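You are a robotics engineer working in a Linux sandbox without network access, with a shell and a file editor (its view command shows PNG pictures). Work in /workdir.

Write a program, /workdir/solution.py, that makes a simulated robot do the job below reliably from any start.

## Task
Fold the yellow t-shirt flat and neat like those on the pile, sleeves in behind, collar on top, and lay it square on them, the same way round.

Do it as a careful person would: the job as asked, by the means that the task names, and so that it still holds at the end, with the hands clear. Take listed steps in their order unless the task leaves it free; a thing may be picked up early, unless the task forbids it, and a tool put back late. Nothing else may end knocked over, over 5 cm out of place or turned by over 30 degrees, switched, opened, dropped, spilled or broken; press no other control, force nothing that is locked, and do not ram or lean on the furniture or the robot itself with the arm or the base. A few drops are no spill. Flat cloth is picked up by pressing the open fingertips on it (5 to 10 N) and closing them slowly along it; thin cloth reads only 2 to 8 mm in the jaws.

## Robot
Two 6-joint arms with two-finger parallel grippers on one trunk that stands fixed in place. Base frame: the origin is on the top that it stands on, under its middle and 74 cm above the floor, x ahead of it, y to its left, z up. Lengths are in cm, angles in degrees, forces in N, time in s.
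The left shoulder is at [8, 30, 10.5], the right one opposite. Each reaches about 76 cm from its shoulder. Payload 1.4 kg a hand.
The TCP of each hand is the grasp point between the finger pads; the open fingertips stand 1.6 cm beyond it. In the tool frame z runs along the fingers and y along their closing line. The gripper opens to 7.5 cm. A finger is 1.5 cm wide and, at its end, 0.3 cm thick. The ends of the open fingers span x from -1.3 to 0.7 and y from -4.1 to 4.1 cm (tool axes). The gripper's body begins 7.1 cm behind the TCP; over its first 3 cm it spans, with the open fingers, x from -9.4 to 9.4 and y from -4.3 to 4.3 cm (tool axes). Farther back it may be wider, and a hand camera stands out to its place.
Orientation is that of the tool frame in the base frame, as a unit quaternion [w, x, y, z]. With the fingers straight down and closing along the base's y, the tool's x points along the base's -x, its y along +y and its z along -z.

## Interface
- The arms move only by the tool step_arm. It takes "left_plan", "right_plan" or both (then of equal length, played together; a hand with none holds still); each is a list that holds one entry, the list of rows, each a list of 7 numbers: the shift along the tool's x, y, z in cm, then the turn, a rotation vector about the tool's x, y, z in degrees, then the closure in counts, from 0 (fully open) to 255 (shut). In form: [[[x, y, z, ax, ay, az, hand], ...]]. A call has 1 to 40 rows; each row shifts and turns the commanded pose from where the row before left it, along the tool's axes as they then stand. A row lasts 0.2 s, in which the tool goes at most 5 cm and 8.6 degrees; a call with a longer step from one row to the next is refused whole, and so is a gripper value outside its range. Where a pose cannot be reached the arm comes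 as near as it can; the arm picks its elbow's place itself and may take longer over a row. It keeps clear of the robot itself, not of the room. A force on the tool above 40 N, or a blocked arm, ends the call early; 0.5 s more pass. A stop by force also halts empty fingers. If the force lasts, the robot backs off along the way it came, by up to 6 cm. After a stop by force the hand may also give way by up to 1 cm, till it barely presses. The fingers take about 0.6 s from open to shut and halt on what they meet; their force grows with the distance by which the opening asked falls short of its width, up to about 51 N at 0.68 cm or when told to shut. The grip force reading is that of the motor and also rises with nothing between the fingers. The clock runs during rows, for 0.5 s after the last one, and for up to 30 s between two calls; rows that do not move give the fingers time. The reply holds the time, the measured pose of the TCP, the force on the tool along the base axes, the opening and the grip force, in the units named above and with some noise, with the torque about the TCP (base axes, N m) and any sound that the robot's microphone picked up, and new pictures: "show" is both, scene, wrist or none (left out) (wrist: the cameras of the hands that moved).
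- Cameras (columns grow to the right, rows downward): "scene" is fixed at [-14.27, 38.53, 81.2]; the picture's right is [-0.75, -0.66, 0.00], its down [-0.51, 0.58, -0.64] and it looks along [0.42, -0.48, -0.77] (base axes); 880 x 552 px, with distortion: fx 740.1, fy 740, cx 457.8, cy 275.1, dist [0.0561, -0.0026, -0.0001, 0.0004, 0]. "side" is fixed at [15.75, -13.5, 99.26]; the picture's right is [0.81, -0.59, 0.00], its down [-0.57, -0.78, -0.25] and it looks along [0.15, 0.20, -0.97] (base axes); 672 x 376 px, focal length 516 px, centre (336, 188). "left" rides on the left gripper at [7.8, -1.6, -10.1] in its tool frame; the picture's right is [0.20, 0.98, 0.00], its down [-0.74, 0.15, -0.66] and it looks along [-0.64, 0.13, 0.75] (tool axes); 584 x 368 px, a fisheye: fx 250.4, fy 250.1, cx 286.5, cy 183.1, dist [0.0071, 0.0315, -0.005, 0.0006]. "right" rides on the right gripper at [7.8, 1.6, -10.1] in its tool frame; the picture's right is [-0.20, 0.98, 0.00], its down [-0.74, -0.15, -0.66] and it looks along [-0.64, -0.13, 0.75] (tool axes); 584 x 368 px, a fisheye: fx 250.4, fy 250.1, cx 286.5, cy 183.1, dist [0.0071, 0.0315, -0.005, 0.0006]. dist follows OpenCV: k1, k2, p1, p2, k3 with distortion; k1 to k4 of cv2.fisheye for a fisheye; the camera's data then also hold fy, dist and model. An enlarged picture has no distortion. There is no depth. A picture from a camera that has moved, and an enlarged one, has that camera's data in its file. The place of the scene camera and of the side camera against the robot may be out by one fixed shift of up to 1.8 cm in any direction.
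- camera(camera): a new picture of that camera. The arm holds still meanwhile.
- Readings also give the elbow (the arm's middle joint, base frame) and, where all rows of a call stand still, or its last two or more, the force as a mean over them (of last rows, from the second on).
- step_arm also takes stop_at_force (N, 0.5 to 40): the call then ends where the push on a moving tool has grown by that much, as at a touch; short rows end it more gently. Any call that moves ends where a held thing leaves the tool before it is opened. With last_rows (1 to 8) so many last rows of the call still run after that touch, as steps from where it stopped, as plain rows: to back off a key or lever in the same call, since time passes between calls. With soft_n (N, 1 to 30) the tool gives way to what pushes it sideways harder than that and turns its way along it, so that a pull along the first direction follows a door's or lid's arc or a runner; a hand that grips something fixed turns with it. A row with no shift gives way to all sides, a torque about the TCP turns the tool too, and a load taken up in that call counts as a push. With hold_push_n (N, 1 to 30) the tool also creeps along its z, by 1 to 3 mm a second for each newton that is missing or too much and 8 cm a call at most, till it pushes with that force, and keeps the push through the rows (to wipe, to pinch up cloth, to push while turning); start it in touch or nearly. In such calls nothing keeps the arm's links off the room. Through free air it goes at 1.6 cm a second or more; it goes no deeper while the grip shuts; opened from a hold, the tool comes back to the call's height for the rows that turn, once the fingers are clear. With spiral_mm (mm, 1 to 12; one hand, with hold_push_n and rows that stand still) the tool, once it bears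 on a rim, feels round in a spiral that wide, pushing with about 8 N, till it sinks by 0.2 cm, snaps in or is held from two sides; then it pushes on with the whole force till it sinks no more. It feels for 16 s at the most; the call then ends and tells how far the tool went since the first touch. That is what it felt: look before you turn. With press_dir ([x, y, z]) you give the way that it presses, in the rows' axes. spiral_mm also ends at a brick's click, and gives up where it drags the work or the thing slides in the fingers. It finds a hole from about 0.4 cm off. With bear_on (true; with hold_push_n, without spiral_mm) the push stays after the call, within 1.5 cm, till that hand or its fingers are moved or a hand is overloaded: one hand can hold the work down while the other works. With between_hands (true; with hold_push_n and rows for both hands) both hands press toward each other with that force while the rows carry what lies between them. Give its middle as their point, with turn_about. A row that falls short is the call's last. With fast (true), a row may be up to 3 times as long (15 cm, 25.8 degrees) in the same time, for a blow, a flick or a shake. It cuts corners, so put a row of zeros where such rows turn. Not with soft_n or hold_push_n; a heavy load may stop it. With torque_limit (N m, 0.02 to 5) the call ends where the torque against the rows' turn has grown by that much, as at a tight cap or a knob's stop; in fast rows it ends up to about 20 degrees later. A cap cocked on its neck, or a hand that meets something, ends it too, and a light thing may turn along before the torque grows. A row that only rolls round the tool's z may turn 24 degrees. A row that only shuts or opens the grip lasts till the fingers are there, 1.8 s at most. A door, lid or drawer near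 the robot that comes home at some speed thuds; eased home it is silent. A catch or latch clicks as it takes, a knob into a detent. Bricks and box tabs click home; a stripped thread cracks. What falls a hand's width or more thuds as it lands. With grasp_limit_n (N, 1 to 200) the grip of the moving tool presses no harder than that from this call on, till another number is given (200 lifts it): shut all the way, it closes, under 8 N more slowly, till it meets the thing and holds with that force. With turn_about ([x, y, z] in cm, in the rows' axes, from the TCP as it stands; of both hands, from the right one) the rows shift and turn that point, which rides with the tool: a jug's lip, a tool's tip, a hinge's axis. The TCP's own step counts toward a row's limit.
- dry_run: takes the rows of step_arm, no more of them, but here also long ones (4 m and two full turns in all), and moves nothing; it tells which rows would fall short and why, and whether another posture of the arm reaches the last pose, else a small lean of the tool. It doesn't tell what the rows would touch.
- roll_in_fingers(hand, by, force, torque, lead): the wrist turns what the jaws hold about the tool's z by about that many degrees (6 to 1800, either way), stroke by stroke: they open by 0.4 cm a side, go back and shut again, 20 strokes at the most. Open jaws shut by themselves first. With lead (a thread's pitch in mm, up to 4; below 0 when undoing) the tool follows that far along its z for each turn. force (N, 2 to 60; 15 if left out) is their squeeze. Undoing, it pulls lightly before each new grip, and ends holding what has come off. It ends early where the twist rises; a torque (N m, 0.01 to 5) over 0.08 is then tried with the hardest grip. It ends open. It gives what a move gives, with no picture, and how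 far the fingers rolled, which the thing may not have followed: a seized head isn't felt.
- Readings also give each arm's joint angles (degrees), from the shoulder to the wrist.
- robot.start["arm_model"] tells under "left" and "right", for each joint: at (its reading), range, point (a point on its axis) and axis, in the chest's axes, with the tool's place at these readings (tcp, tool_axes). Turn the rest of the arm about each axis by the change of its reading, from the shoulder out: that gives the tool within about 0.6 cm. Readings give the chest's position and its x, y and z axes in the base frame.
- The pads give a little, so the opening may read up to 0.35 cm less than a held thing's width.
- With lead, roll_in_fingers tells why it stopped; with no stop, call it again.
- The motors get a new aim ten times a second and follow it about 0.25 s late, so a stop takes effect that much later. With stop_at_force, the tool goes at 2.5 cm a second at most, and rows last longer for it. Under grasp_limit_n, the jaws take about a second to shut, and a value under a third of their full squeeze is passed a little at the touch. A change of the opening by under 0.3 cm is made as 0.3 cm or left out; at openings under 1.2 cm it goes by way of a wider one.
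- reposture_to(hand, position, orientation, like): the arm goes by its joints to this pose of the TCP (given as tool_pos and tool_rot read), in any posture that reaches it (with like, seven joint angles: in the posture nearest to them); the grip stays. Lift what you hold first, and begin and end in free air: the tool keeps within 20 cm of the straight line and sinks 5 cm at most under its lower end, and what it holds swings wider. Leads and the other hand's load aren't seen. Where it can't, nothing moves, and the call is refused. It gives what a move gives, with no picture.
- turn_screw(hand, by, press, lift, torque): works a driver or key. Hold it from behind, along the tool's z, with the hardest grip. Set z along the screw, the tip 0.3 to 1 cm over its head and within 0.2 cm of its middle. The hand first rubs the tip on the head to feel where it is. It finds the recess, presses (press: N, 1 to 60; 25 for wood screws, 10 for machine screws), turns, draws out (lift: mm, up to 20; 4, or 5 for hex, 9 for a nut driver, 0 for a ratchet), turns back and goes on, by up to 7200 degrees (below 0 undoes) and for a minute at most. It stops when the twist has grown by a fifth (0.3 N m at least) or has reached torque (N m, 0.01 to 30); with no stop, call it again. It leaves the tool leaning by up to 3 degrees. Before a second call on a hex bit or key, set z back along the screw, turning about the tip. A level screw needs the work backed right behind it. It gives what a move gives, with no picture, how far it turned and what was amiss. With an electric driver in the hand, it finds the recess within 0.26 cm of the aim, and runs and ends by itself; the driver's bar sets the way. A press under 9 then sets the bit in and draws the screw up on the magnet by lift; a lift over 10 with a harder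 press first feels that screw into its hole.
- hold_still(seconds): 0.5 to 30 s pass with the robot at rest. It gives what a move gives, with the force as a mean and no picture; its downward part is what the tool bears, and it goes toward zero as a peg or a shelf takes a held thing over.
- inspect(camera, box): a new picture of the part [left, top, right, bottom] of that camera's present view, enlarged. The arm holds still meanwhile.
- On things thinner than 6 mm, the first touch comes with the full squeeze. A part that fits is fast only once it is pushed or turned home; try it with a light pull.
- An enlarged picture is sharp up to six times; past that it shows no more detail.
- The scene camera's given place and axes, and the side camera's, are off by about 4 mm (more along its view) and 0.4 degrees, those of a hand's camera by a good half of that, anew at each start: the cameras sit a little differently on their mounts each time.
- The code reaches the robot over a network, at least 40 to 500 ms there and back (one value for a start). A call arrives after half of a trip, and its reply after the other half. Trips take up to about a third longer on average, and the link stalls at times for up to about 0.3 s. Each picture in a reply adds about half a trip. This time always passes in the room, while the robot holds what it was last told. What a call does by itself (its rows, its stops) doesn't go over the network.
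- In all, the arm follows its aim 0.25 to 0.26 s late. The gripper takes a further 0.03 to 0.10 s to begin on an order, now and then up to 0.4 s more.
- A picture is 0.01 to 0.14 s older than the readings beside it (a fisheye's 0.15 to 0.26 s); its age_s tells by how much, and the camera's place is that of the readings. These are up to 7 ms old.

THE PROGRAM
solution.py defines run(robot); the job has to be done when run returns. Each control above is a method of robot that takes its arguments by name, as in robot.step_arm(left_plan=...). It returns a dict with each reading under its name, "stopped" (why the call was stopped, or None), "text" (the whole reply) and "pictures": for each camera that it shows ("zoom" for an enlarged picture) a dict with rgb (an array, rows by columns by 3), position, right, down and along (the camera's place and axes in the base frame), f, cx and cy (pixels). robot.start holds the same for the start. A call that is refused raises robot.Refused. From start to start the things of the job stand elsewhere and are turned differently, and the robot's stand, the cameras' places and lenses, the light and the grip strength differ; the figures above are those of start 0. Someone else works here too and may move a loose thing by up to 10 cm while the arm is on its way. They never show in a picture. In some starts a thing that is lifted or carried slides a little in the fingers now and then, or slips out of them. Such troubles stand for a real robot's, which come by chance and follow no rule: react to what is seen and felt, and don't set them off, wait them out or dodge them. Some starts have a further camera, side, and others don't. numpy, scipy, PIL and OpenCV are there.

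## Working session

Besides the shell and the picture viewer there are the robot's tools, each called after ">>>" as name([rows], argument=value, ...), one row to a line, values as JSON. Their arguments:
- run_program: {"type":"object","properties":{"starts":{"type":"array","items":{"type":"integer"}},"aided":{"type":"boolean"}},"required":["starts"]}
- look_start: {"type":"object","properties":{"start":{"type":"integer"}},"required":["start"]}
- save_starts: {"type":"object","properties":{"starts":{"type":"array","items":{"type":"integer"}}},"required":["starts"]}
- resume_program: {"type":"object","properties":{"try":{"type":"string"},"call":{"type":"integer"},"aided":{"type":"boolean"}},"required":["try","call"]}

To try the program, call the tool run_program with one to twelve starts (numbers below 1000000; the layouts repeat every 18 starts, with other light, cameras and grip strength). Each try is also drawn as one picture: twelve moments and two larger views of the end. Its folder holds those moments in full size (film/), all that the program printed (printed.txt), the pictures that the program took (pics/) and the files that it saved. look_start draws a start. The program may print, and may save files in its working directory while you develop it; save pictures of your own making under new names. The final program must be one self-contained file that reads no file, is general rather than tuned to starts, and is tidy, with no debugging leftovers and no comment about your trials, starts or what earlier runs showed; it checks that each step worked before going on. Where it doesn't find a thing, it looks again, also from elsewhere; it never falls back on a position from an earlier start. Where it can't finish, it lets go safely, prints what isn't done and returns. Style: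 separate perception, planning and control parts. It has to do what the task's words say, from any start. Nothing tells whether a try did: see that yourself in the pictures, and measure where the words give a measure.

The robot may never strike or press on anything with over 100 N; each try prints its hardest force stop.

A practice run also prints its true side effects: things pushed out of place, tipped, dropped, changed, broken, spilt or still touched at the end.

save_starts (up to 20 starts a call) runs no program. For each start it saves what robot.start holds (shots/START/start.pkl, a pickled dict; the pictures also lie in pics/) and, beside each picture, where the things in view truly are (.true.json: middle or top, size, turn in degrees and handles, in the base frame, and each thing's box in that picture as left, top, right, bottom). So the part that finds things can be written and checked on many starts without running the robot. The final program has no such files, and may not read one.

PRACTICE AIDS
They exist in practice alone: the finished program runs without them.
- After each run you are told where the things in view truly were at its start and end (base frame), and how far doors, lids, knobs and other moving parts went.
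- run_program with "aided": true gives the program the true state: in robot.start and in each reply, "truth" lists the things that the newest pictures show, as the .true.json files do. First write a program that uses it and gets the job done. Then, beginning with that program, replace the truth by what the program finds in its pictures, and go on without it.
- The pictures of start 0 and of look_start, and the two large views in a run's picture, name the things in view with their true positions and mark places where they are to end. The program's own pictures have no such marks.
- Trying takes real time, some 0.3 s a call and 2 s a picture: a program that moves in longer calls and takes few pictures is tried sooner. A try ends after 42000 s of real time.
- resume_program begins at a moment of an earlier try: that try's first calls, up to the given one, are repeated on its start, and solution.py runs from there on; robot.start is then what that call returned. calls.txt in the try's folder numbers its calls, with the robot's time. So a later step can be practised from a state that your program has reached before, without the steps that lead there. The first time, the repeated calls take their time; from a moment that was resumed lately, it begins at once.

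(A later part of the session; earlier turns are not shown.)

```bash
cd /workdir && cat src/b_percept.py
```

```text
# ======================================================================================
# Perception
# ======================================================================================

CELL = 0.25
GRID_ORIGIN = np.array([-20.0, -85.0])
GRID = GRID_ORIGIN + CELL * np.moveaxis(np.indices((340, 680)), 0, -1)
TABLE_TINT = 0.78, 1.21


def sampled(image, pixels):
    pixels = np.asarray(pixels, np.float32)
    rows = pixels.reshape(-1, pixels.shape[-2], 2)
    return cv2.remap(image, rows[..., 0], rows[..., 1], cv2.INTER_LINEAR).reshape(pixels.shape[:-1] + image.shape[2:])


def on_grid(layer, points):
    """Values of a plan-view layer at points of the table plane."""
    cells = np.clip(np.rint((np.asarray(points)[..., :2] - GRID_ORIGIN) / CELL).astype(int), 0, np.array(layer.shape[:2]) - 1)
    return layer[cells[..., 0], cells[..., 1]]


def grown(mask, by):
    """The mask widened by so many cm, or narrowed if that is negative."""
    disc = cv2.getStructuringElement(cv2.MORPH_ELLIPSE, (2 * int(round(abs(by) / CELL)) + 1,) * 2)
    return (cv2.dilate if by > 0 else cv2.erode)(mask.astype(np.uint8), disc) > 0


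def largest_patch(mask):
    labels, count = ndimage.label(mask)
    return labels == 1 + np.argmax(np.bincount(labels.ravel())[1:]) if count else mask


def hull_of(mask):
    corners = cv2.convexHull(cv2.findNonZero(mask.astype(np.uint8)))
    return cv2.fillConvexPoly(np.zeros(mask.shape, np.uint8), corners, 1) > 0


def depth_of(mask):
    """For each cell, how far it lies inside the mask."""
    return CELL * cv2.distanceTransform(mask.astype(np.uint8), cv2.DIST_L2, 5)


def area_of(mask):
    return np.count_nonzero(mask) * CELL ** 2


def balanced(rgb):
    """The picture without its colour cast, judged by the blue table."""
    r, g, b = (rgb[::4, ::4].reshape(-1, 3).astype(np.float32) + 4).T
    table = (r > 0.64 * g) & (r < 0.95 * g) & (b > g) & (b < 1.5 * g) & (b > 1.2 * r) & (g > 45) & (b < 250)
    if table.sum() < 200:
        return rgb
    gain = [TABLE_TINT[0] / np.median(r[table] / g[table]), 1, TABLE_TINT[1] / np.median(b[table] / g[table])]
    return np.clip(rgb * np.float32(gain / np.max(gain)), 0, 255).astype(np.uint8)


class Colours:
    """Colour classes of a picture, from ratios that do not depend on its brightness."""

    def __init__(self, rgb):
        r, g, b = np.moveaxis(cv2.GaussianBlur(rgb.astype(np.float32), (0, 0), 0.7) + 4, -1, 0)
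        self.value = np.maximum(np.maximum(r, g), b)
        self.yellow = (b < 0.58 * g) & (g > 0.62 * r) & (g < 1.06 * r) & (r > 35)
        self.warm = (b < 0.85 * g) & (g > 0.55 * r) & (g < 1.1 * r) & (r > 30)
        self.orange = (g < 0.58 * r) & (b < 0.5 * r) & (r > 60)
        self.teal = (r < 0.65 * g) & (b < 1.14 * g) & (b > 0.72 * g) & (g > 30)
        self.blue = (b > 1.08 * g) & (g > 1.08 * r) & (b > 1.27 * r) & (b > 35)
        self.pale = (b > 0.78 * g) & (r > 0.85 * b) & (g > 0.8 * r)


def camera_shift(view):
    """How far a fixed camera truly stands from its given place, judged by the dark plates under the arms."""
    points, normals = [], []
    for side in (1, -1):
        for x in np.arange(PLATE_X[0] + 0.6, PLATE_X[1] - 0.5, 0.4):
            points += [(x, side * PLATE_Y[0]), (x, side * PLATE_Y[1])]
            normals += [(0, -side), (0, side)]
        for y in np.r_[PLATE_Y[0] + np.arange(0.6, 7, 0.6), PLATE_Y[1] - np.arange(0.6, 7, 0.6)]:
            points += [(PLATE_X[0], side * y), (PLATE_X[1], side * y)]
            normals += [(-1, 0), (1, 0)]
    points, normals = at_height(points, 0.2), at_height(normals, 0.0)
    rgb = view.rgb.astype(np.float32)
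    blue = cv2.GaussianBlur(np.maximum(rgb[..., 2] - rgb[..., 0], 0), (0, 0), 0.7)
    dark = cv2.GaussianBlur((rgb.max(-1) < 110).astype(np.float32), (0, 0), 0.7)
    best = np.zeros(3)
    for span, step, gap in ((3.0, 0.5, 0.5), (0.6, 0.15, 0.25)):
        axis = np.arange(-span, span + 1e-6, step)
        shifts = best + grid_of(axis, axis, axis)
        inner = view.project(points - gap * normals - shifts[:, None])
        outer = view.project(points + gap * normals - shifts[:, None])
        score = (np.maximum(sampled(blue, outer) - sampled(blue, inner), 0) * sampled(dark, inner)).sum(1)
        best = shifts[np.argmax(score / max(score.max(), 1) - 0.004 * (shifts ** 2).sum(1))]
    return best


def unblocked(view, balls):
    """Picture mask that is 1 where none of the balls (x, y, z, radius) or the stand is in the way."""
    mask = view.clear.copy()
    stand = [(x - POLE_LEAN * z, y, z, 0.8 * radius) for x, y, top, radius in POSTS for z in np.arange(0, top + 1, 2.0)]
    for *centre, radius in [*balls, *stand]:
        depth = (centre - view.pos) @ view.axes[2]
        if depth > 1:
            pixel = view.project(centre)
            cv2.circle(mask, (int(pixel[0]), int(pixel[1])), int((radius + 0.7) * view.focal[0] / depth), 0, -1)
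    return mask


class PlanView:
    """The table from straight above, put together from several pictures; earlier ones take precedence."""

    def __init__(self, views, balls, z=0.4):
        self.rgb = np.zeros(GRID.shape[:2] + (3,), np.uint8)
        self.seen = np.zeros(GRID.shape[:2], bool)
        self.z = z
        for view in views:
            self.add(view, balls)

    def add(self, view, balls):
        pixels = view.project(at_height(GRID, self.z))
        new = (sampled(unblocked(view, balls), pixels) > 0.99) & ~self.seen
        self.rgb[new] = sampled(balanced(view.rgb), pixels)[new]
        self.seen |= new


def find_table(plan):
    """Front edge (x), right edge and left edge (y) of the blue top, as far as it is seen."""
    top = grown(grown(Colours(plan.rgb).blue & plan.seen, -1.5), 1.5)
    top &= largest_patch(grown(top, 12))
    edges = []
    for axis, way in ((0, 1), (1, -1), (1, 1)):
        ends = np.where(top, way * GRID[..., axis], -np.inf).max(axis)
        edges.append(way * np.sort(ends)[-int(8 / CELL)])
    return edges


@dataclass
class Outline:
    """The shirt from above: its region, its rim (anticlockwise, in steps of RIM_STEP, at height z) and its print."""
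    mask: np.ndarray
    rim: np.ndarray
    normals: np.ndarray
    sure: np.ndarray
    printed: np.ndarray
    z: float

    def corners(self, reach=3.0):
        """Indices of the rim's outward corners, with the angle and the inward direction along the whole rim."""
        count = int(reach / RIM_STEP)
        back, ahead = np.roll(self.rim, count, 0) - self.rim, np.roll(self.rim, -count, 0) - self.rim
        angle = (angle_of(back) - angle_of(ahead)) % 360
        sharpest = angle == ndimage.minimum_filter1d(angle, 2 * count - 1, mode="wrap")
        return np.flatnonzero(sharpest & (angle < 155) & self.sure), angle, heading(angle_of(ahead) + angle / 2)


RIM_STEP = 0.5


def outline_of(mask, seen, ink, z):
    contour = max(cv2.findContours(mask.astype(np.uint8), cv2.RETR_EXTERNAL, cv2.CHAIN_APPROX_NONE)[0], key=len)
    rim = ndimage.gaussian_filter1d(GRID_ORIGIN + CELL * contour[:, 0, ::-1], 1.2, axis=0, mode="wrap")
    rim = resampled(np.r_[rim, rim[:1]], RIM_STEP)
    normals = turned(unit(np.roll(rim, -2, 0) - np.roll(rim, 2, 0)), -90)
    return Outline(mask, rim, normals, on_grid(grown(seen, -0.75), rim), ink & grown(mask, -1.0), z)


def find_shirt(plan, table, folded=False):
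    """The outline of the yellow shirt on the table (a mask), or None. A folded one runs straight where hidden or printed."""
    colours = Colours(plan.rgb)
    core = grown(grown(colours.yellow & plan.seen & table, -0.25), 0.25)
    core &= largest_patch(grown(core, 1.5))
    if area_of(core) < 60:
        return None
    core = ndimage.binary_propagation(core, mask=colours.yellow & plan.seen & grown(table, 4))
    filled = ndimage.binary_fill_holes(core | (grown(core, 0.25) & colours.warm & table))
    bright = colours.value > 0.75 * np.median(colours.value[core])
    ink = (colours.pale & bright | colours.orange) & plan.seen & grown(grown(filled, 4), -4)
    ink = grown(grown(ink, -0.25), 0.25) & grown(table, -0.5)
    mask = largest_patch(ndimage.binary_fill_holes(grown(grown(filled | ink, 0.25), -0.25)))
    if folded:
        mask = ndimage.binary_fill_holes(mask | hull_of(mask) & (~plan.seen | grown(ink & colours.pale, 5)))
    return outline_of(mask, plan.seen, ink | colours.blue, plan.z)


@dataclass
class Frame:
    """A shirt's own axes on the table: from the middle of its collar end, x runs down its length."""
    origin: np.ndarray
    angle: float

    def place(self, points):
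        return self.origin + turned(points, self.angle)

    def local(self, points):
        return turned(np.asarray(points)[..., :2] - self.origin, -self.angle)


@dataclass
class Match(Frame):
    """A placing of the flat pattern on an outline; fit tells for each pattern point how well it lies on the rim."""
    fit: np.ndarray
    score: float


def likely_placings(pattern, rim, normals, count=70):
    """Origins and angles of the pattern that many pairs of like-turned rim and pattern points vote for."""
    turn = angle_of(normals)[:, None] - angle_of(pattern.normals)
    corner = rim.min(0) - 35
    size = (rim.max(0) + 36 - corner).astype(int)
    found = []
    for angle in range(0, 360, 4):
        i, j = np.nonzero(np.abs(wrapped(turn - angle)) < 12)
        cells = np.rint(rim[i] - turned(pattern.points[j] - pattern.middle, angle) - corner).astype(int)
        weight = 1 / np.sqrt(np.bincount(pattern.edge))[pattern.edge[j]]
        votes = np.bincount(cells[:, 0] * size[1] + cells[:, 1], weight, size.prod()).reshape(size)
        votes = cv2.GaussianBlur(votes.astype(np.float32), (0, 0), 0.8)
        peaks = np.argwhere((votes == cv2.dilate(votes, np.ones((5, 5)))) & (votes > 0.75 * votes.max()))
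        found += [(votes[tuple(p)], *(corner + p - turned(pattern.middle, angle)), angle) for p in peaks]
    found = np.array(sorted(found, reverse=True)[:count])
    return found[:, 1:3], found[:, 3]


def settle(points, normals, outline, origins, angles, tolerance=0.7):
    """Shifts and turns each placing of a shape till it lies best on the rim. Returns origins, angles and the fit of each point."""
    rim = outline.rim[outline.sure]
    tree = cKDTree(np.c_[rim, 3 * outline.normals[outline.sure]])
    for slack in np.maximum([1.5, 1.2, 0.9, 0, 0, 0], tolerance):
        arms, facing = turned(points, angles[:, None]), turned(normals, angles[:, None])
        gap, nearest = tree.query(np.concatenate([origins[:, None] + arms, 3 * facing], -1), distance_upper_bound=3)
        fit = np.exp(-0.5 * (gap / slack) ** 2)
        miss = ((rim[nearest % len(rim)] - origins[:, None] - arms) * facing).sum(-1)
        slope = np.concatenate([facing, (turned(arms, 90) * facing).sum(-1, keepdims=True)], -1)
        step = np.linalg.solve(np.einsum("kn,kni,knj->kij", fit, slope, slope) + np.diag([1, 1, 100]),
                               np.einsum("kn,kni->ki", fit * miss, slope)[..., None])[..., 0]
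        origins, angles = origins + step[:, :2], angles + np.degrees(step[:, 2])
    return origins, angles, np.minimum(1.25 * fit, 1)


def match_pattern(pattern, outline, print_bonus=3.0):
    """The distinct ways in which part of the pattern fits the outline, best first."""
    placings = likely_placings(pattern, outline.rim[outline.sure], outline.normals[outline.sure])
    cloth, ink = GRID[::6, ::6][outline.mask[::6, ::6]], GRID[outline.printed]
    matches = []
    for origin, angle, row in zip(*settle(pattern.points, pattern.normals, outline, *placings)):
        match = Match(origin, angle, row, 0.0)
        edges = (np.sqrt(np.bincount(pattern.edge, row) + 1) - 1).sum()
        corners = (row[pattern.corners - 2] * row[pattern.corners + 1]).sum()
        match.score = 2 * edges + 2 * corners + 8 * (pattern.outside(match.local(cloth)) < 0.5).mean()
        if len(ink) > 50 and length(match.local(ink.mean(0)) - PRINT) < 5:
            match.score += print_bonus
        matches.append(match)
    distinct = []
    for match in sorted(matches, key=lambda m: -m.score):
        if all(abs(wrapped(match.angle - m.angle)) > 15 or length(match.origin - m.origin) > 6 for m in distinct):
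            distinct.append(match)
    return distinct


def recognise(outline):
    """The match of the open pattern, if one is clearly the best; else None."""
    best, *others = match_pattern(OPEN, outline)
    return best if best.score > max([25.5] + [match.score for match in others]) + 2.5 else None


def follow(frame, before, part, after, shift):
    """The frame of a part of the rim (a mask of its points) that should have moved by about this shift; None if it lies elsewhere."""
    origins, angles, fit = settle(frame.local(before.rim[part]), turned(before.normals[part], -frame.angle), after,
                                  frame.origin + np.outer([1.0, 0.5, 0.0], shift), np.full(3, frame.angle))
    best = np.argmax(fit.sum(1) - np.arange(3))
    return Frame(origins[best], angles[best]) if fit[best].sum() * RIM_STEP > 10 else None


def print_area(outline, frame):
    """How much of the print shows, where it belongs."""
    return area_of(outline.printed & (length(frame.local(GRID) - PRINT) < 9))


def local_shift(outline, frame, part, reach):
    """How far a part of the pattern (a mask of its points) has to be shifted, in the frame's axes, to lie on the rim."""
    axis = np.arange(-reach, reach + 0.01, 0.2)
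    shifts = grid_of(axis, axis)
    tree = cKDTree(np.c_[frame.local(outline.rim), turned(outline.normals, -frame.angle)])
    gaps = tree.query(np.c_[OPEN.points, OPEN.normals][part] + np.c_[shifts, 0 * shifts][:, None])[0]
    return shifts[np.argmin(np.minimum(gaps, 1.2).mean(1) + 0.01 * length(shifts))]


@dataclass
class Slab(Frame):
    """A folded shirt as a rectangle, with what spoils that shape."""
    length: float = FOLDED_LENGTH
    width: float = FOLDED_WIDTH
    taper: float = 0.0
    skew: float = 0.0
    overhang: float = 0.0
    fill: float = 1.0
    collar: float = 0.0

    def middle(self):
        return self.place([self.length / 2, 0])

    def moved(self, middle, angle):
        return replace(self, origin=middle - self.length / 2 * heading(angle), angle=angle)

    def rim(self):
        """The points of the folded pattern, scaled to its size."""
        return FOLDED.points * [self.length / FOLDED_LENGTH, self.width / FOLDED_WIDTH]

    def distance(self, other):
        """About how far the corners of another slab lie from where they would if it lay square on this one."""
        return length(other.middle() - self.middle()) + 0.2 * abs(wrapped(other.angle - self.angle))

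    def edge_errors(self, rim):
        """How far a rim's least and greatest x and y, in this slab's frame, lie from its own edges."""
        local = self.local(rim)
        return np.r_[local.min(0), local.max(0)] - [0, -self.width / 2, self.length, self.width / 2]

    def flaw(self, wanted_length):
        """Its worst fault, as a multiple of what is allowed."""
        faults = [self.length - wanted_length, self.width - FOLDED_WIDTH, self.taper, self.skew, self.overhang, 1 - self.fill, self.collar]
        return (np.abs(faults) / [1.8, 2.0, 2.8, 2.8, 1.5, 0.11, 2.2]).max()

    def outside(self, points):
        """How far points lie outside the rectangle; negative inside it."""
        size = np.array([self.length, self.width])
        return (abs(self.local(points) - [self.length / 2, 0]) - size / 2).max(-1)


def median_line(x, y):
    """Slope and offset of a line through points, unmoved by a few strays."""
    i, j = np.nonzero(x[:, None] - x > 3)
    slope = np.median((y[i] - y[j]) / (x[i] - x[j])) if len(i) else 0.0
    return slope, np.median(y - slope * x)


def folded_edge(outline, frame, side):
    """How far a shirt's folded side lies from its middle line at the collar and at the hem, and by how much it bulges."""
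    (x, y), facing = (frame.local(outline.rim) * [1, side]).T, side * turned(outline.normals, -frame.angle)[:, 1]
    slope, offset = median_line(x[facing > 0.8], y[facing > 0.8])
    return offset + slope * np.array([0, SHIRT_LENGTH]), (y - slope * x - offset).max()


def fit_slab(outline, angle):
    """The rectangle of a folded shirt whose length runs from the collar roughly in this direction."""
    frame = Frame(GRID[outline.mask].mean(0), angle)
    for _ in range(3):
        (x, y), facing = frame.local(outline.rim).T, turned(outline.normals, -frame.angle)
        sides = [(side * facing[:, 1] > 0.8) & (side * y > 0) for side in (1, -1)]
        (left_slope, left), (right_slope, right) = (median_line(x[side], y[side]) for side in sides)
        frame = Frame(frame.place([0, (left + right) / 2]), frame.angle + np.degrees((left_slope + right_slope) / 2))
    end = (facing[:, 0] > 0.8) & (x > 0)
    skew, far = median_line(y[end], x[end])
    near = np.sort(x)[2]
    slab = Slab(frame.place([near, 0]), frame.angle, far - near, left - right)
    slab.taper, slab.skew = (left_slope - right_slope) * slab.length, skew * slab.width
    slab.overhang = slab.outside(outline.rim).max()
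    slab.fill = outline.mask[slab.outside(GRID) < 0].mean()
    slab.collar = local_shift(outline, slab, length(OPEN.points) < 7.5, 4.6)[1]
    return slab


def find_creases(plan, outline, slab):
    """Mask of the narrow shadows that ridges cast on the plain cloth of a folded shirt, away from its collar."""
    colours = Colours(plan.rgb)
    plain = grown(outline.mask & colours.yellow & plan.seen, -0.75) & (length((slab.local(GRID) - [0.5, slab.collar]) * [1, 1.1]) > 8.0)

    def brightness(reach):
        total, weight = (cv2.GaussianBlur(np.float32(layer), (0, 0), reach / CELL) for layer in (plain * np.log(colours.value), plain))
        return total / (weight + 1e-6)

    return plain & (brightness(1.5) - brightness(0.45) > 0.06)


def relocate(slab, outline):
    """The slab, moved onto an outline that shows part of it; None if there is no such outline near it."""
    if outline is None or outline.sure.sum() < 20:
        return None
    tries = grid_of(*2 * [np.arange(-6, 7, 3)], np.arange(-20, 21, 10))
    middles, angles, fit = settle(slab.rim() - [slab.length / 2, 0], FOLDED.normals, outline,
                                  slab.middle() + tries[:, :2], slab.angle + tries[:, 2], 1.5)
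    best = np.argmax(fit.sum(1))
    log("NOTE relocate", fit[best].mean().round(2), (fit[best].sum() / outline.sure.sum() / RIM_STEP).round(2))  # dev
    return slab.moved(middles[best], angles[best]) if fit[best].sum() > max(22, 0.55 * outline.sure.sum() * RIM_STEP) else None


def pile_outline(plan):
    """The outline of the teal shirt on top of the pile, or None."""
    colours = Colours(plan.rgb)
    teal = grown(grown(colours.teal & plan.seen, -0.25), 0.25)
    teal &= largest_patch(grown(grown(teal, -0.5), 3))
    if area_of(teal) < 40:
        return None
    ink = colours.pale & (colours.value > 1.1 * np.median(colours.value[teal])) | colours.orange
    outline = outline_of(hull_of(teal), plan.seen & ~colours.yellow & grown(teal, 3), ink, plan.z)
    return outline if outline.sure.sum() > 20 else None


def find_pile(plan, angle=None):
    """The match of the folded pattern that agrees best with the pile's rim and print, and roughly with this angle; or None."""
    outline = pile_outline(plan)
    matches = match_pattern(FOLDED, outline, 12.0) if outline else []
    return next((match for match in matches if angle is None or abs(wrapped(match.angle - angle)) < 40), None)


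def camera_error(view, pile):
    """The correction of a hand camera's pose with which the pile appears in its true shape and at its known place."""
    outline = pile_outline(PlanView([view], [], PILE_RIM_HEIGHT))
    pixels = view.project(at_height(outline.rim[outline.sure], outline.z))

    def misfit(change):
        return np.r_[FOLDED.outside(pile.local(view.corrected(change).on_plane(pixels, outline.z))), 0.08 * change]

    def slopes(change):
        return np.array([misfit(change + step) - misfit(change - step) for step in np.eye(6) / 4]).T * 2

    return optimize.least_squares(misfit, np.zeros(6), slopes, loss="soft_l1", f_scale=0.5, max_nfev=20).x


def pile_slide(plan, pile, side):
    """How far the top of the pile has slid toward this side, judged by as much of that edge as shows."""
    x, y = np.moveaxis(pile.local(GRID) * [1, side] - [pile.length / 2, pile.width / 2], -1, 0)
    teal = grown(grown(Colours(plan.rgb).teal & plan.seen, -0.25), 0.25) & (abs(x) < 7.5) & (abs(y) < 5)
    return np.clip(np.sort(y[teal])[-20] + 0.9, 0, 3) if area_of(teal) > 4 else 0.0


def moved_pile(plan, pile):
    """Where the pile now stands if it shows well outside its known place; else None."""
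    beside = pile.outside(GRID)
    stray = grown(Colours(plan.rgb).teal & plan.seen & (beside > 1.5) & (beside < 14), -0.5)
    return find_pile(plan, pile.angle) if area_of(stray) > 12 else None
```

```bash
cd /workdir && cat tmp/res.py; python tmp/res.py 043; cat tmp/t5.py; cat devlib.py; cat exp/resume.py; ls exp tmp | head -120
```

```text
exec(open('tmp/laid.py').read())
import ast
ims=[]
for d in sorted(glob.glob(f'runs/{sys.argv[1]}_*')):
    L=open(d+'/log.txt').read().split('\n'); print('##',d,open(d+'/printed.txt').read().strip() if os.path.exists(d+'/printed.txt') else '')
    first=None; on=False
    for i,l in enumerate(L):
        m=re.match(r'\s+truth pile (\[.*\]) (\S+)',l)
        if m:
            pile=Slab(np.zeros(2),0).moved(np.array(eval(m[1])[:2]),float(m[2])-90)
            if first: print('   PILE',first.local(pile.middle())-FOLDED.middle,wrapped(pile.angle-first.angle))
            first=first or pile
        if re.search(r'slab.* packet',l) or l.startswith(('NOTE turnover','NOTE slide','NOTE edges')) or on and l.startswith('TROUBLE'): print('  ',l.strip()[:130].replace('np.float64',''))
        m=re.match(r'== h \d+ (stands|down|shut) tip \[(.*)\] (\S+)',l)
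        if m:
            on=True; t=[x for x in L[:i] if x.startswith('      truth [')][-1]; P=np.array(eval(t[12:t.index(' neck')])+[eval(t[t.index('neck')+5:t.index(' open')])])
            tip=np.array(m[2].split(),float); print('  ',m[1],np.r_[first.local(tip),tip[2]],m[3],*np.c_[first.local(P),P[:,2]])
        if 'ON PILE' in l and ' laid ' in L[i-1]:
            T=ast.literal_eval(l[l.index('{'):]); own=np.array(ast.literal_eval(l[11:l.index('{')]))
            print('   TRUE edges',pile.edge_errors(np.array(T['corners'])),'centre',pile.local(np.array(T['centre']))-FOLDED.middle,'neck',own[4],'hem',own[0],own[1],'top',T['top_z'])
for n,p,pile,tr in laid_items((f'runs/{sys.argv[1]}_*',)):
    o=find_shirt(p,pile.outside(GRID)<16,folded=True); s=fit_slab(o,pile.angle)
    c=find_creases(p,o,s); way=-(1 if pile.local([32,0])[1]>0 else -1)
    held=c&(way*pile.local(GRID)[...,1]>-1)
    im=p.rgb[...,::-1].copy(); im[c&~grown(c,-0.25)]=(255,0,255)
    im=upright(im,pile); label(im,n); label(im,f'h{area_of(held):.1f} o{area_of(c&~held):.1f} fl{laid_flaw(o,c,s,pile):.2f} z{re.search("top_z.: ([0-9.]+)",tr)[1] if "top_z" in tr else ""}',232); label(im,f'{s.length:.1f}x{s.width:.1f} t{s.taper:.1f} s{s.skew:.1f} o{s.overhang:.1f} f{s.fill*100:.0f}',250); label(im,f'c{s.collar:.1f} a{wrapped(s.angle-pile.angle):.0f} {pile.edge_errors(o.rim)}'.replace('  ',' '),26)
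    ims.append(im)
sheet(ims,8)
## runs/043_start121 Not done: cap.
   slab [ 34.6 -22.7] 109.6 packet 20.7x19.7 tp-0.1 sk0.1 ov0.4 f0.94 c-1.2
   NOTE turnover (1, 30, 30, (0.0))
   shut [ 11.2 -24.6   2.6] 0.88 [  1.9 -16.6   1.7] [  3.2 -24.2   1. ] [  9.3 -17.1   1. ] [ 10.2 -24.    0.4] [  2.3 -21.1   0.2]
   stands [ 10.7 -11.7  11. ] 0.87 [  1.8 -14.3   2.7] [  2.7 -12.    9.6] [  9.3 -14.1   2.8] [  9.8 -12.7   9.3] [  2.1 -13.9   5.9]
   PILE [-0.1  0.1] 0.0
   down [10.5  5.2  5.8] 0.83 [ 2.2 -3.3  4.7] [3.4 4.7 5.8] [10.1 -2.4  4.9] [10.5  4.   6.1] [2.7 0.6 4.8]
   NOTE slide 0.0
   TRUE edges [ 2.8  1.5 -0.4  1.9] centre [1.4 1.4] neck [2.7 0.8] hem [ 2.2 -3.3] [3.3 5.2] top 9.3
   NOTE edges [0.2 0.1 0.1 2.6] creases 23.125 flaw 2.1
   TRUE edges [ 2.8  1.5 -0.4  2.1] centre [1.3 1.5] neck [2.7 0.9] hem [ 2.2 -3.3] [3.4 5.3] top 8.8
   NOTE edges [0.5 0.3 0.2 2.9] creases 8.25 flaw 1.17
   TRUE edges [ 2.8  1.5 -0.4  2.2] centre [1.3 1.6] neck [2.7 0.9] hem [ 2.2 -3.2] [3.4 5.3] top 8.6
   NOTE edges [0.6 0.4 0.2 2.9] creases 6.4375 flaw 1.17
## runs/043_start122 
   slab [ 35.8 -22.3] 112.1 packet 21.4x18.5 tp-0.5 sk-0.2 ov0.2 f0.96 c-0.2
   NOTE turnover (1, 45, 10, (0.0))
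   shut [ 12.8 -24.5   2.4] 0.91 [  4.9 -17.    1.5] [  5.5 -23.5   0.4] [ 11.1 -17.1   1. ] [ 12.2 -25.    2. ] [  3.6 -22.2   0.2]
   stands [ 11.9 -12.4  10.7] 0.86 [  4.6 -14.    2.5] [  4.9 -12.7   8. ] [ 11.  -13.6   2.3] [ 11.4 -12.3  10.6] [  3.  -13.4   6.1]
   PILE [-0.2  1.7] -1.0
   down [11.   3.   6.9] 0.86 [ 3.5 -5.2  4.3] [3.6 2.2 5.1] [ 9.6 -3.9  5.1] [10.2  3.8  6. ] [ 1.8 -0.2  4.4]
   NOTE slide 1.0541276108379622
   TRUE edges [ 2.9 -0.4 -0.1 -0.1] centre [1.7 0.2] neck [ 2.  -0.4] hem [ 3.6 -5.7] [3.8 2.3] top 8.8
   NOTE edges [ 0.1 -0.2  0.6  1.5] creases 17.1875 flaw 1.56
   TRUE edges [ 2.9 -0.3 -0.1  0.2] centre [1.7 0.2] neck [ 2.  -0.3] hem [ 3.6 -5.7] [3.8 2.3] top 8.2
   NOTE edges [ 0.2 -0.2  0.7  1.7] creases 6.0625 flaw 0.68
## runs/043_start130 Not done: cap.
   slab [35.8 22.2] -110.7 packet 21.5x18.7 tp-0.9 sk-0.1 ov0.3 f0.96 c0.4
   NOTE turnover (1, 45, 0, (3.0))
   shut [ 13.2 -23.    2.1] 0.84 [  4.6 -15.8   0.4] [  5.1 -22.6   1.8] [ 11.9 -14.3   0.7] [ 11.6 -22.6   2.6] [  3.9 -17.9   0.2]
   stands [  9.8 -11.9  10.6] 0.81 [  2.4 -14.3   2.5] [  2.4 -12.4   9.7] [  9.8 -13.7   1.8] [  8.6 -12.1  11. ] [  1.4 -14.1   4. ]
   down [10.2  5.   6.2] 0.81 [ 2.3 -1.8  4.8] [2.9 4.9 5.5] [ 9.5 -3.3  5.5] [9.4 4.8 6.6] [ 1.6 -0.6  4.6]
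   NOTE slide 0.0
   TRUE edges [ 1.7  1.1 -1.1  1.6] centre [1.1 0.6] neck [ 1.6 -0.6] hem [ 2.3 -1.8] [3.4 6.2] top 8.6
   NOTE edges [-0.2 -0.   0.3  1.9] creases 5.0 flaw 0.75
   TRUE edges [ 1.7  1.1 -1.1  1.6] centre [1.1 0.6] neck [ 1.6 -0.6] hem [ 2.3 -1.8] [3.4 6.2] top 8.6
   NOTE edges [-0.1 -0.   0.4  1.9] creases 0.6875 flaw 1.06
## runs/043_start133 Not done: cap.
   slab [ 36.3 -24.4] 106.9 packet 22.0x19.7 tp-0.6 sk-0.5 ov0.3 f0.94 c0.2
   NOTE turnover (1, 45, 0, (16.5))
   shut [ 29.2 -23.7   2.1] 0.78 [ 20.6 -12.1   1.8] [ 21.7 -23.    1.5] [ 27.7 -14.7   1.1] [ 28.8 -21.3   0.8] [ 19.3 -19.2   0.2]
   PILE [-0.1  0. ] -1.0
   stands [ 9.2 -8.8 12.6] 0.74 [  7.3 -10.3   1. ] [ 1.9 -9.8 10.2] [  9.8 -10.7   4.8] [ 8.5 -9.7  8.7] [  4.4 -12.5   3.3]
   down [9.7 4.8 6.2] 0.74 [ 5.7 -9.   4.2] [2.3 2.9 4.8] [ 9.3 -4.2  5.4] [8.8 0.9 5.5] [ 3.1 -4.5  4.3]
   NOTE slide 0.0
   TRUE edges [ 1.8 -1.9  0.  -1.1] centre [ 0.9 -0.5] neck [ 3.3 -4.3] hem [ 6.  -9.1] [2.3 3.2] top 11.7
   NOTE edges [-0.5 -2.9 -0.5  0.6] creases 36.625 flaw inf
   TRUE edges [ 1.7 -0.4 -0.1  0.1] centre [ 1.2 -0.1] neck [ 3.3 -4.2] hem [ 6.  -9.1] [2.4 3.4] top 9.7
   NOTE edges [-0.6 -3.  -0.4  0.6] creases 27.375 flaw 2.49
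   TRUE edges [ 1.8 -0.3 -0.1  0.3] centre [1.2 0. ] neck [ 3.4 -4.2] hem [ 6.  -9.1] [2.4 3.4] top 9.1
   NOTE edges [-0.7 -3.  -0.4  0.9] creases 18.875 flaw 1.72
   TRUE edges [ 1.7 -2.1  1.   1.2] centre [1.3 1. ] neck [ 2.9 -1.9] hem [ 6. -9.] [2.3 3.5] top 8.6
   NOTE edges [-0.6 -2.6  0.6  2.2] creases 3.6875 flaw 1.83
## runs/043_start135 Not done: cap.
   slab [ 36.  -23.3] 110.5 packet 21.8x18.5 tp0.7 sk-0.6 ov0.3 f0.95 c0.2
   NOTE turnover (-1, 45, 0, (-19.5))
   shut [ -7.3 -24.7   2.2] 0.86 [-15.5 -14.7   3.5] [-15.4 -23.    1.7] [ -8.4 -15.2   1.2] [ -8.7 -24.3   1.7] [-18.5 -19.5   0.4]
   stands [ 13.7 -11.6  12.9] 0.81 [  4.1 -13.9   2.1] [  5.2 -11.6  10. ] [ 11.1 -11.4   3.8] [ 11.6 -12.2  11.8] [  2.6 -15.2   4.5]
   PILE [-0.1  2. ] 4.0
   down [11.8  3.6  6.4] 0.81 [ 4.1 -9.2  2.6] [3.5 1.4 5. ] [10.9 -6.1  5.4] [9.9 2.8 5.6] [ 0.5 -4.6  4.3]
   NOTE slide 3.0
   PILE [-0.1  3.1] 4.0
   TRUE edges [-0.1 -1.7 -2.  -1.5] centre [ 0.7 -2.3] neck [ 0.4 -4.3] hem [  3.8 -10.2] [3.6 1.6] top 10.3
   NOTE edges [-1.5 -3.5 -0.4 -1. ] creases 17.5 flaw 1.59
   TRUE edges [ 0.  -1.4 -1.2 -1.5] centre [ 0.9 -2.1] neck [ 0.5 -4. ] hem [  3.8 -10.2] [3.6 1.6] top 8.1
   NOTE edges [-1.4 -3.3 -0.7 -1.1] creases 6.375 flaw 1.34
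   TRUE edges [ 0.  -1.3 -1.1 -1.5] centre [ 0.9 -2. ] neck [ 0.5 -3.8] hem [  3.8 -10.2] [3.6 1.6] top 7.8
   NOTE edges [-1.5 -3.2 -0.9 -1.2] creases 4.4375 flaw 1.28
## runs/043_start151 
   slab [ 36.3 -22.3] 113.5 packet 21.4x19.3 tp-3.2 sk-1.6 ov1.1 f0.93 c-0.6
   slab [36.1 22.2] -112.9 packet 21.9x19.5 tp-1.1 sk-0.3 ov0.2 f0.95 c1.0
   NOTE turnover (1, 45, 0, (16.5))
   shut [ 29.  -23.3   2.3] 0.82 [ 21.6 -12.5   1.8] [ 21.1 -23.4   1.5] [ 26.2 -16.5   0.5] [ 28.2 -22.9   2.8] [ 19.2 -17.5   0.2]
   PILE [-0.5  0.4] -5.0
   PILE [-1.6  2. ] -19.0
   PILE [-1.6  2.1] -20.0
   stands [ 8.9 -8.6 10.4] 0.76 [10.  -9.3  1.2] [  2.5 -11.5   8.1] [ 7.4 -9.2  4.2] [ 7.9 -9.  10.1] [ 10.6 -11.7   3.7]
   down [9.4 4.9 6.5] 0.74 [ 6.1 -7.6  4.2] [1.6 3.4 5.2] [ 7.2 -1.8  5.4] [8.5 4.5 6.1] [ 1.9 -5.1  4.1]
   NOTE slide 3.0
   TRUE edges [ 0.8 -1.9  0.4  1.8] centre [1.3 1.3] neck [ 4.4 -6.6] hem [ 8.8 -8.2] [1.7 2.1] top 11.9
   NOTE edges [-0.8 -2.2 -0.9  1.6] creases 25.0 flaw 2.27
   TRUE edges [ 0.6 -0.9  0.   4.3] centre [1.2 2.1] neck [ 4.  -5.6] hem [ 8.8 -8.2] [1.6 2.3] top 9.2
   NOTE edges [ 0.2 -1.7 -0.6  1.2] creases 9.5 flaw 0.86
## runs/043_start153 Not done: cap.
   slab [ 35.4 -24.5] 102.6 packet 22.3x19.2 tp1.6 sk-0.9 ov0.3 f0.94 c-0.4
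   NOTE turnover (-1, 45, 10, (-18.0))
   shut [ -6.3 -24.8   2.2] 0.94 [-15.4 -16.7   2.2] [-13.9 -25.    2.8] [ -7.8 -17.6   1.4] [ -6.7 -25.    2.4] [-17.1 -23.3   0.2]
   stands [ 13.9 -11.1  10.6] 0.91 [  2.9 -13.1   2. ] [  5.7 -10.9  10.4] [ 11.6 -12.8   3.5] [ 12.8 -11.2  10.4] [  3.5 -11.8   5.1]
   down [11.9  4.1  6.7] 0.91 [ 2.  -5.4  4.6] [4.  4.4 6.6] [10.1 -2.9  4.8] [11.1  4.   6.5] [1.2 0.7 4.3]
   NOTE slide 0.0
   TRUE edges [ 1.9  0.9 -0.2  1.9] centre [0.9 1.5] neck [0.9 1.3] hem [ 2.  -5.2] [3.9 5.9] top 8.3
   NOTE edges [-1.2  0.2  0.9  1.9] creases 12.625 flaw 1.15
   TRUE edges [-1.   1.   0.1  0.4] centre [1.  1.7] neck [0.9 1.7] hem [ 2.  -5.1] [4. 6.] top 7.7
   NOTE edges [-1.5  0.4  0.6  1.7] creases 2.1875 flaw 1.17
## runs/043_start169 Not done: cap.
   slab [ 34.8 -23.1] 109.7 packet 21.4x19.6 tp-0.5 sk-0.6 ov0.4 f0.94 c0.0
   NOTE turnover (1, 45, 0, (16.5))
   shut [ 29.1 -22.9   2.2] 0.78 [ 20.  -12.6   2.5] [ 21.5 -22.8   1.4] [ 28.  -14.1   1. ] [ 27.9 -21.1   0.8] [ 19.8 -18.9   0.2]
   stands [ 9.5 -8.8 11.1] 0.76 [  7.5 -10.7   1.6] [  2.3 -11.    9.2] [11.  -9.5  4.4] [ 8.7 -9.5  7.9] [  6.5 -12.9   3.7]
   down [10.1  5.2  6.2] 0.73 [ 5.1 -7.7  4.9] [2.3 3.8 5.7] [10.3 -3.4  4.7] [9.4 1.5 5.4] [ 4.2 -3.2  4.8]
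   NOTE slide 0.0
   TRUE edges [ 2.2 -0.8  0.6  1. ] centre [1.4 0.2] neck [ 4.3 -3.3] hem [ 5.1 -7.7] [2.3 4.3] top 8.8
   NOTE edges [-0.1 -2.6  1.6  1.7] creases 29.1875 flaw 2.65
   TRUE edges [ 2.2 -0.8  0.9  1.5] centre [1.5 0.5] neck [ 4.2 -3.1] hem [ 5.1 -7.6] [2.3 4.3] top 8.0
   NOTE edges [-0.2 -2.7  1.7  2.2] creases 10.9375 flaw 1.31
   TRUE edges [ 2.2 -0.8  0.8  1.5] centre [1.5 0.6] neck [ 3.7 -2.6] hem [ 5.  -7.4] [2.3 4.3] top 7.9
   NOTE edges [-0.3 -2.7  1.7  2.3] creases 3.75 flaw 1.25
## runs/043_start171 
   slab [ 35.4 -22.8] 110.6 packet 22.6x18.4 tp0.1 sk-1.3 ov0.4 f0.95 c0.0
   NOTE turnover (-1, 45, 10, (-18.0))
   shut [ -5.8 -24.2   2.2] 0.9 [-13.6 -14.2   2.1] [-12.8 -23.4   2.3] [ -8.2 -15.3   1. ] [ -7.4 -24.1   2.1] [-16.8 -19.9   0.2]
   stands [ 13.5 -11.1  11.6] 0.85 [  5.1 -11.6   1.3] [  6.2 -10.6  10.5] [ 11.  -13.    3.5] [ 11.4 -11.4  10.9] [  3.  -12.2   4.2]
   down [11.7  4.   6.7] 0.85 [ 3.8 -7.9  5.1] [4.4 3.7 5.6] [ 9.5 -4.1  4.8] [9.7 3.8 6.1] [ 0.4 -1.9  4.3]
   NOTE slide 0.0
   TRUE edges [ 1.5  0.2 -0.4 -1.6] centre [1. 0.] neck [ 0.4 -1.4] hem [ 3.8 -7.8] [4.6 4.5] top 8.7
   NOTE edges [-1.8 -1.2  0.6  0.7] creases 18.8125 flaw 1.71
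   TRUE edges [ 1.5  0.2 -0.2 -1.3] centre [1.  0.1] neck [ 0.4 -1.4] hem [ 3.8 -7.8] [4.6 4.5] top 8.6
   NOTE edges [-1.8 -1.2  0.6  0.8] creases 1.875 flaw 0.97
## runs/043_start187 
   slab [ 35.7 -23.7] 110.2 packet 20.2x19.0 tp0.5 sk0.2 ov0.4 f0.95 c-0.2
   NOTE turnover (1, 45, 0, (16.5))
   shut [ 29.2 -23.4   2.2] 0.95 [ 19.4 -16.6   1.2] [ 22.7 -22.5   2.8] [ 28.8 -16.6   1.6] [ 29.2 -22.4   2.1] [ 20.  -20.3   0.2]
   PILE [-0.1  0. ] -1.0
   PILE [-1.6  1.3] -22.0
   PILE [-1.7  1.3] -23.0
   PILE [-2.6  3.1] -46.0
   stands [ 9.4 -8.7 12.7] 0.91 [-1.2 -8.3  1.5] [ 2.9 -8.7 11.6] [ 7.7 -6.9  5.8] [ 9.2 -9.1 11.5] [ 1.8 -7.4  6.8]
   down [9.9 3.8 6.7] 0.87 [-0.2 -5.3  2.2] [3.4 3.6 5.4] [ 9.3 -3.   4.7] [9.8 3.  5.6] [ 1.6 -0.8  5.3]
   NOTE slide 3.0
   TRUE edges [ 0.8 -2.7  3.7  4.3] centre [2.1 1.9] neck [ 6.6 -5.8] hem [  9.4 -10.7] [ 4.3 -0.8] top 9.1
   NOTE edges [-0.6 -2.2 -0.7  1.2] creases 22.8125 flaw 2.07
   TRUE edges [ 0.8 -2.7  3.7  4.4] centre [2.1 2.1] neck [ 6.5 -5.7] hem [  9.4 -10.7] [ 4.3 -0.8] top 7.7
   NOTE edges [-0.6 -1.7 -1.   1.1] creases 5.625 flaw 0.72
## runs/043_start205 Not done: cap.
   slab [ 35.1 -23.3] 111.1 packet 21.7x18.9 tp-1.9 sk-1.9 ov0.7 f0.95 c-0.2
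   NOTE turnover (1, 45, 0, (16.5))
   shut [ 28.9 -23.7   2.2] 0.78 [ 20.8 -15.8   1.4] [ 23.6 -21.6   2.7] [ 27.2 -14.5   1. ] [ 26.6 -21.9   1.5] [ 18.6 -19.2   0.2]
   PILE [-0.5  0.2] -5.0
   PILE [-0.8  0.4] -8.0
   stands [ 9.2 -8.3 10.4] 0.74 [  5.6 -10.9   3. ] [ 4.  -8.2  8.2] [ 11.6 -11.    4.9] [ 7.1 -9.3  7.8] [  4.7 -10.1   1.7]
   down [10.   4.2  6.5] 0.74 [ 4.6 -5.3  4.3] [4.5 2.7 4.9] [10.7 -4.8  5.2] [8.  1.7 5.1] [ 3.1 -4.4  4.4]
   NOTE slide 1.1437435580105695
   TRUE edges [ 1.1 -0.4  2.5  1.6] centre [2.4 0.2] neck [ 3.5 -4.5] hem [ 6.  -5.8] [5.  2.8] top 9.2
   NOTE edges [-0.4 -2.6  0.9  0.5] creases 11.6875 flaw 1.06
   TRUE edges [ 1.1 -0.4  2.5  2.1] centre [2.4 0.3] neck [ 3.4 -4.4] hem [ 6.  -5.8] [4.9 2.9] top 8.7
   NOTE edges [-0.4 -2.5  1.   0.7] creases 11.1875 flaw 1.64
   TRUE edges [0.9 0.1 2.7 2.1] centre [2.4 0.5] neck [ 3.4 -3.8] hem [ 5.9 -5.6] [5. 3.] top 8.6
   NOTE edges [-0.3 -2.3  1.1  0.7] creases 6.625 flaw 1.57
## runs/043_start223 
   slab [ 35.4 -24. ] 110.8 packet 22.1x19.4 tp-0.2 sk-0.4 ov0.2 f0.94 c0.0
   NOTE turnover (1, 45, 0, (16.5))
   shut [ 29.1 -23.7   2.2] 0.88 [ 21.1 -13.8   1.8] [ 21.9 -23.3   1.9] [ 28.6 -15.9   1.4] [ 28.2 -22.4   1.9] [ 19.2 -20.1   0.3]
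   PILE [-0.   0.1] 0.0
   PILE [-0.   0.1] -1.0
   PILE [-1.6  1.7] -21.0
   PILE [-2.5  3.4] -39.0
   stands [ 9.5 -8.4 11.4] 0.84 [ 6.1 -9.9  1.9] [  2.5 -10.2   9.8] [ 9.  -7.9  4.6] [ 8.4 -8.9  9.6] [ 3.5 -9.4  3.1]
   down [10.3  4.8  6.6] 0.84 [ 5.3 -6.6  3.6] [2.8 4.8 5.4] [ 9.9 -2.2  4.7] [9.3 3.6 5.2] [ 2.1 -2.6  4.3]
   NOTE slide 3.0
   TRUE edges [ 0.4 -0.4  4.5  6.4] centre [2.9 3.2] neck [ 7.4 -6.2] hem [12.7 -8.2] [3.4 0.2] top 8.1
   NOTE edges [-0.1 -1.5  1.4  2.4] creases 22.75 flaw 2.07
   TRUE edges [ 0.4 -0.3  4.5  6.3] centre [2.8 3.3] neck [ 7.4 -5.9] hem [12.7 -8.2] [3.4 0.2] top 7.7
   NOTE edges [ 0.1 -1.4  1.5  2.5] creases 13.9375 flaw 1.27
   TRUE edges [ 0.4 -0.2  4.4  6.4] centre [2.9 3.4] neck [ 7.2 -5.6] hem [12.7 -8.2] [3.5 0.3] top 7.6
   NOTE edges [-0.  -1.2  1.4  2.3] creases 8.0625 flaw 0.92
exec(open('devlib.py').read())
rng=np.random.default_rng(1)
for i in (map(int,sys.argv[2:]) if len(sys.argv)>2 else range(18)):
    pile0,site,P=layout(i)
    for k in range(int(sys.argv[1])):
        d=(rng.uniform(-1.5,1.5,2)+[-0.5,0.6],rng.uniform(-1,5)) if k else (np.array([-1.0,0.3]),1)
        pile=pile0.moved(pile0.middle()+d[0],pile0.angle+d[1]); P.site=Site(json.load(open(f'tmp/edges{i}.json')),pile)
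        t0=time.time(); T=plan_turnover(P,pile)
        if T is None: print(i,'NONE'); continue
        b=T.berth(pile); c,a1,a2,a3=T.arc(b); a2=a2+a3
        def f(a):
            R=orient(P.chains[T.hand],a.vector()[None])[0][0]; z=turned(R[:2,2],-pile.angle)
            return f"{(pile.local(a.pos)[1]*T.way):.0f}/{np.degrees(np.arctan2(z[1]*T.way,-R[2,2])):.0f}"
        print(i,'roll',T.roll,'sl',T.slant,'sk',T.skew,'off',T.offset,'c',round(c),'|',*map(f,a1),'|',*map(f,a2),f' {time.time()-t0:.0f}s')
import json,cv2,pickle,glob,sys,os,time,numpy as np
for _f in sorted(glob.glob('/workdir/src/[a-d]_*.py')): exec(compile(open(_f).read(),_f,'exec'))
if os.path.exists('/workdir/src/dev.py'): exec(open('/workdir/src/dev.py').read())
from mont import mont
np.set_printoptions(precision=1,suppress=True,linewidth=200)
def load(f):
    j=json.load(open(f[:-4]+'.json')); j['rgb']=cv2.imread(f)[...,::-1].copy(); return j
def shot(s): return pickle.load(open(f'/workdir/shots/{s}/start.pkl','rb'))
def truth(i):
    T=[json.load(open(f)) for f in glob.glob(f'/workdir/shots/{i}/pics/*.true.json')]
    return [t for j in T for t in (j if isinstance(j,list) else j.get('things',j))]
def layout(i):
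    st=shot(i); t=[t for t in truth(i) if 'teal' in t['name']][0]
    a=t['yaw']-90; pile=Slab(np.array(t['centre'][:2])-FOLDED_LENGTH/2*heading(a),a)
    ch={h:Chain(h,st['arm_model'][h],np.array(st['chest position'])) for h in HANDS}
    f=f'/workdir/tmp/edges{i}.json'
    if not os.path.exists(f):
        class R: start=st
        arms=Arms(R); json.dump([float(v) for v in find_table(PlanView([View(st["pictures"][n],sh) for n,sh in Eyes(R,arms).shifts.items()],arms.balls(),0.0))],open(f,'w'))
    site=Site(json.load(open(f)),pile)
    return pile,site,Postures(ch,site)

import pickle
_run = run
def first_step(job):
    for h in HANDS:
        a = Aim(np.array([31.0, SIDE[h] * 42.0, 14.0]), SIDE[h] * -10.0, gap=4.5); R = orient(job.arms.chains[h], a.vector()[None])[0][0]
        if length(job.arms.tip(h) - a.pos) < 2: job.arms.aim[h], job.arms.sent[h] = a, (a.pos - R @ TIP_IN_TOOL, R)
    if FIRST in ("carry", "square_up"): job.survey()
    else:
        job.edges = find_table(job.eyes.plan(0.0)); job._note_pile(true_pile())
    c = np.array(TRUTH["own_corners"])[:2, :2].mean(0)
    job.direction = DIRECTION if DIRECTION is not None else angle_of(c - np.array(TRUTH["neck"][:2]))
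    return getattr(job, FIRST)
def run(robot):
    if "arm_model" not in robot.start: robot.start["arm_model"] = pickle.load(open("/workdir/shots/0/start.pkl", "rb"))["arm_model"]
    pics = {}
    for c in ("side", "scene"):
        r = robot.camera(camera=c); log_truth(r); pics[c] = r["pictures"][c]
    robot.start["pictures"] = pics
    _run(robot)
CAP = 0
exp:
a.py
base.py
cal.py
first.py
hang.py
lib.py
page.py
repo.py
resume.py
set.py

tmp:
013.jpg
014.jpg
a.jpg
a.png
b.jpg
cal.py
cal2.py
cal3.py
cal30.pkl
cal32.pkl
cal35.pkl
cal41.pkl
cl.py
cr.py
cr2.py
dn.py
dn2.py
e.py
e1.py
e2.py
e3.py
e4.py
e5.py
edges0.json
edges1.json
edges10.json
edges11.json
edges12.json
edges13.json
edges14.json
edges15.json
edges16.json
edges17.json
edges2.json
edges3.json
edges4.json
edges5.json
edges6.json
edges7.json
edges8.json
edges9.json
fake_start0
fake_start1
fake_start10
fake_start11
fake_start12
fake_start13
fake_start14
fake_start15
fake_start16
fake_start17
fake_start18
fake_start2
fake_start21
fake_start27
fake_start3
fake_start4
fake_start5
fake_start6
fake_start7
fake_start8
fake_start9
fit.py
flat.py
hf.py
hf2.py
hf3.py
hf4.py
l.txt
laid.py
lay.py
log.txt
p.py
p1.py
p2.py
p3.py
p4.py
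p5.py
q1.py
res.py
s01.jpg
s01.npz
s02.jpg
s02.npz
s03.jpg
s03.npz
s04.jpg
s04.npz
s05.jpg
s05.npz
s06.jpg
s06.npz
s07.jpg
s07.npz
s08.jpg
s08.npz
s09.jpg
s09.npz
s10.jpg
s10.npz
s11.jpg
s11.npz
s12.jpg
s12.npz
src_008
src_ctx10
src_ctx11
```

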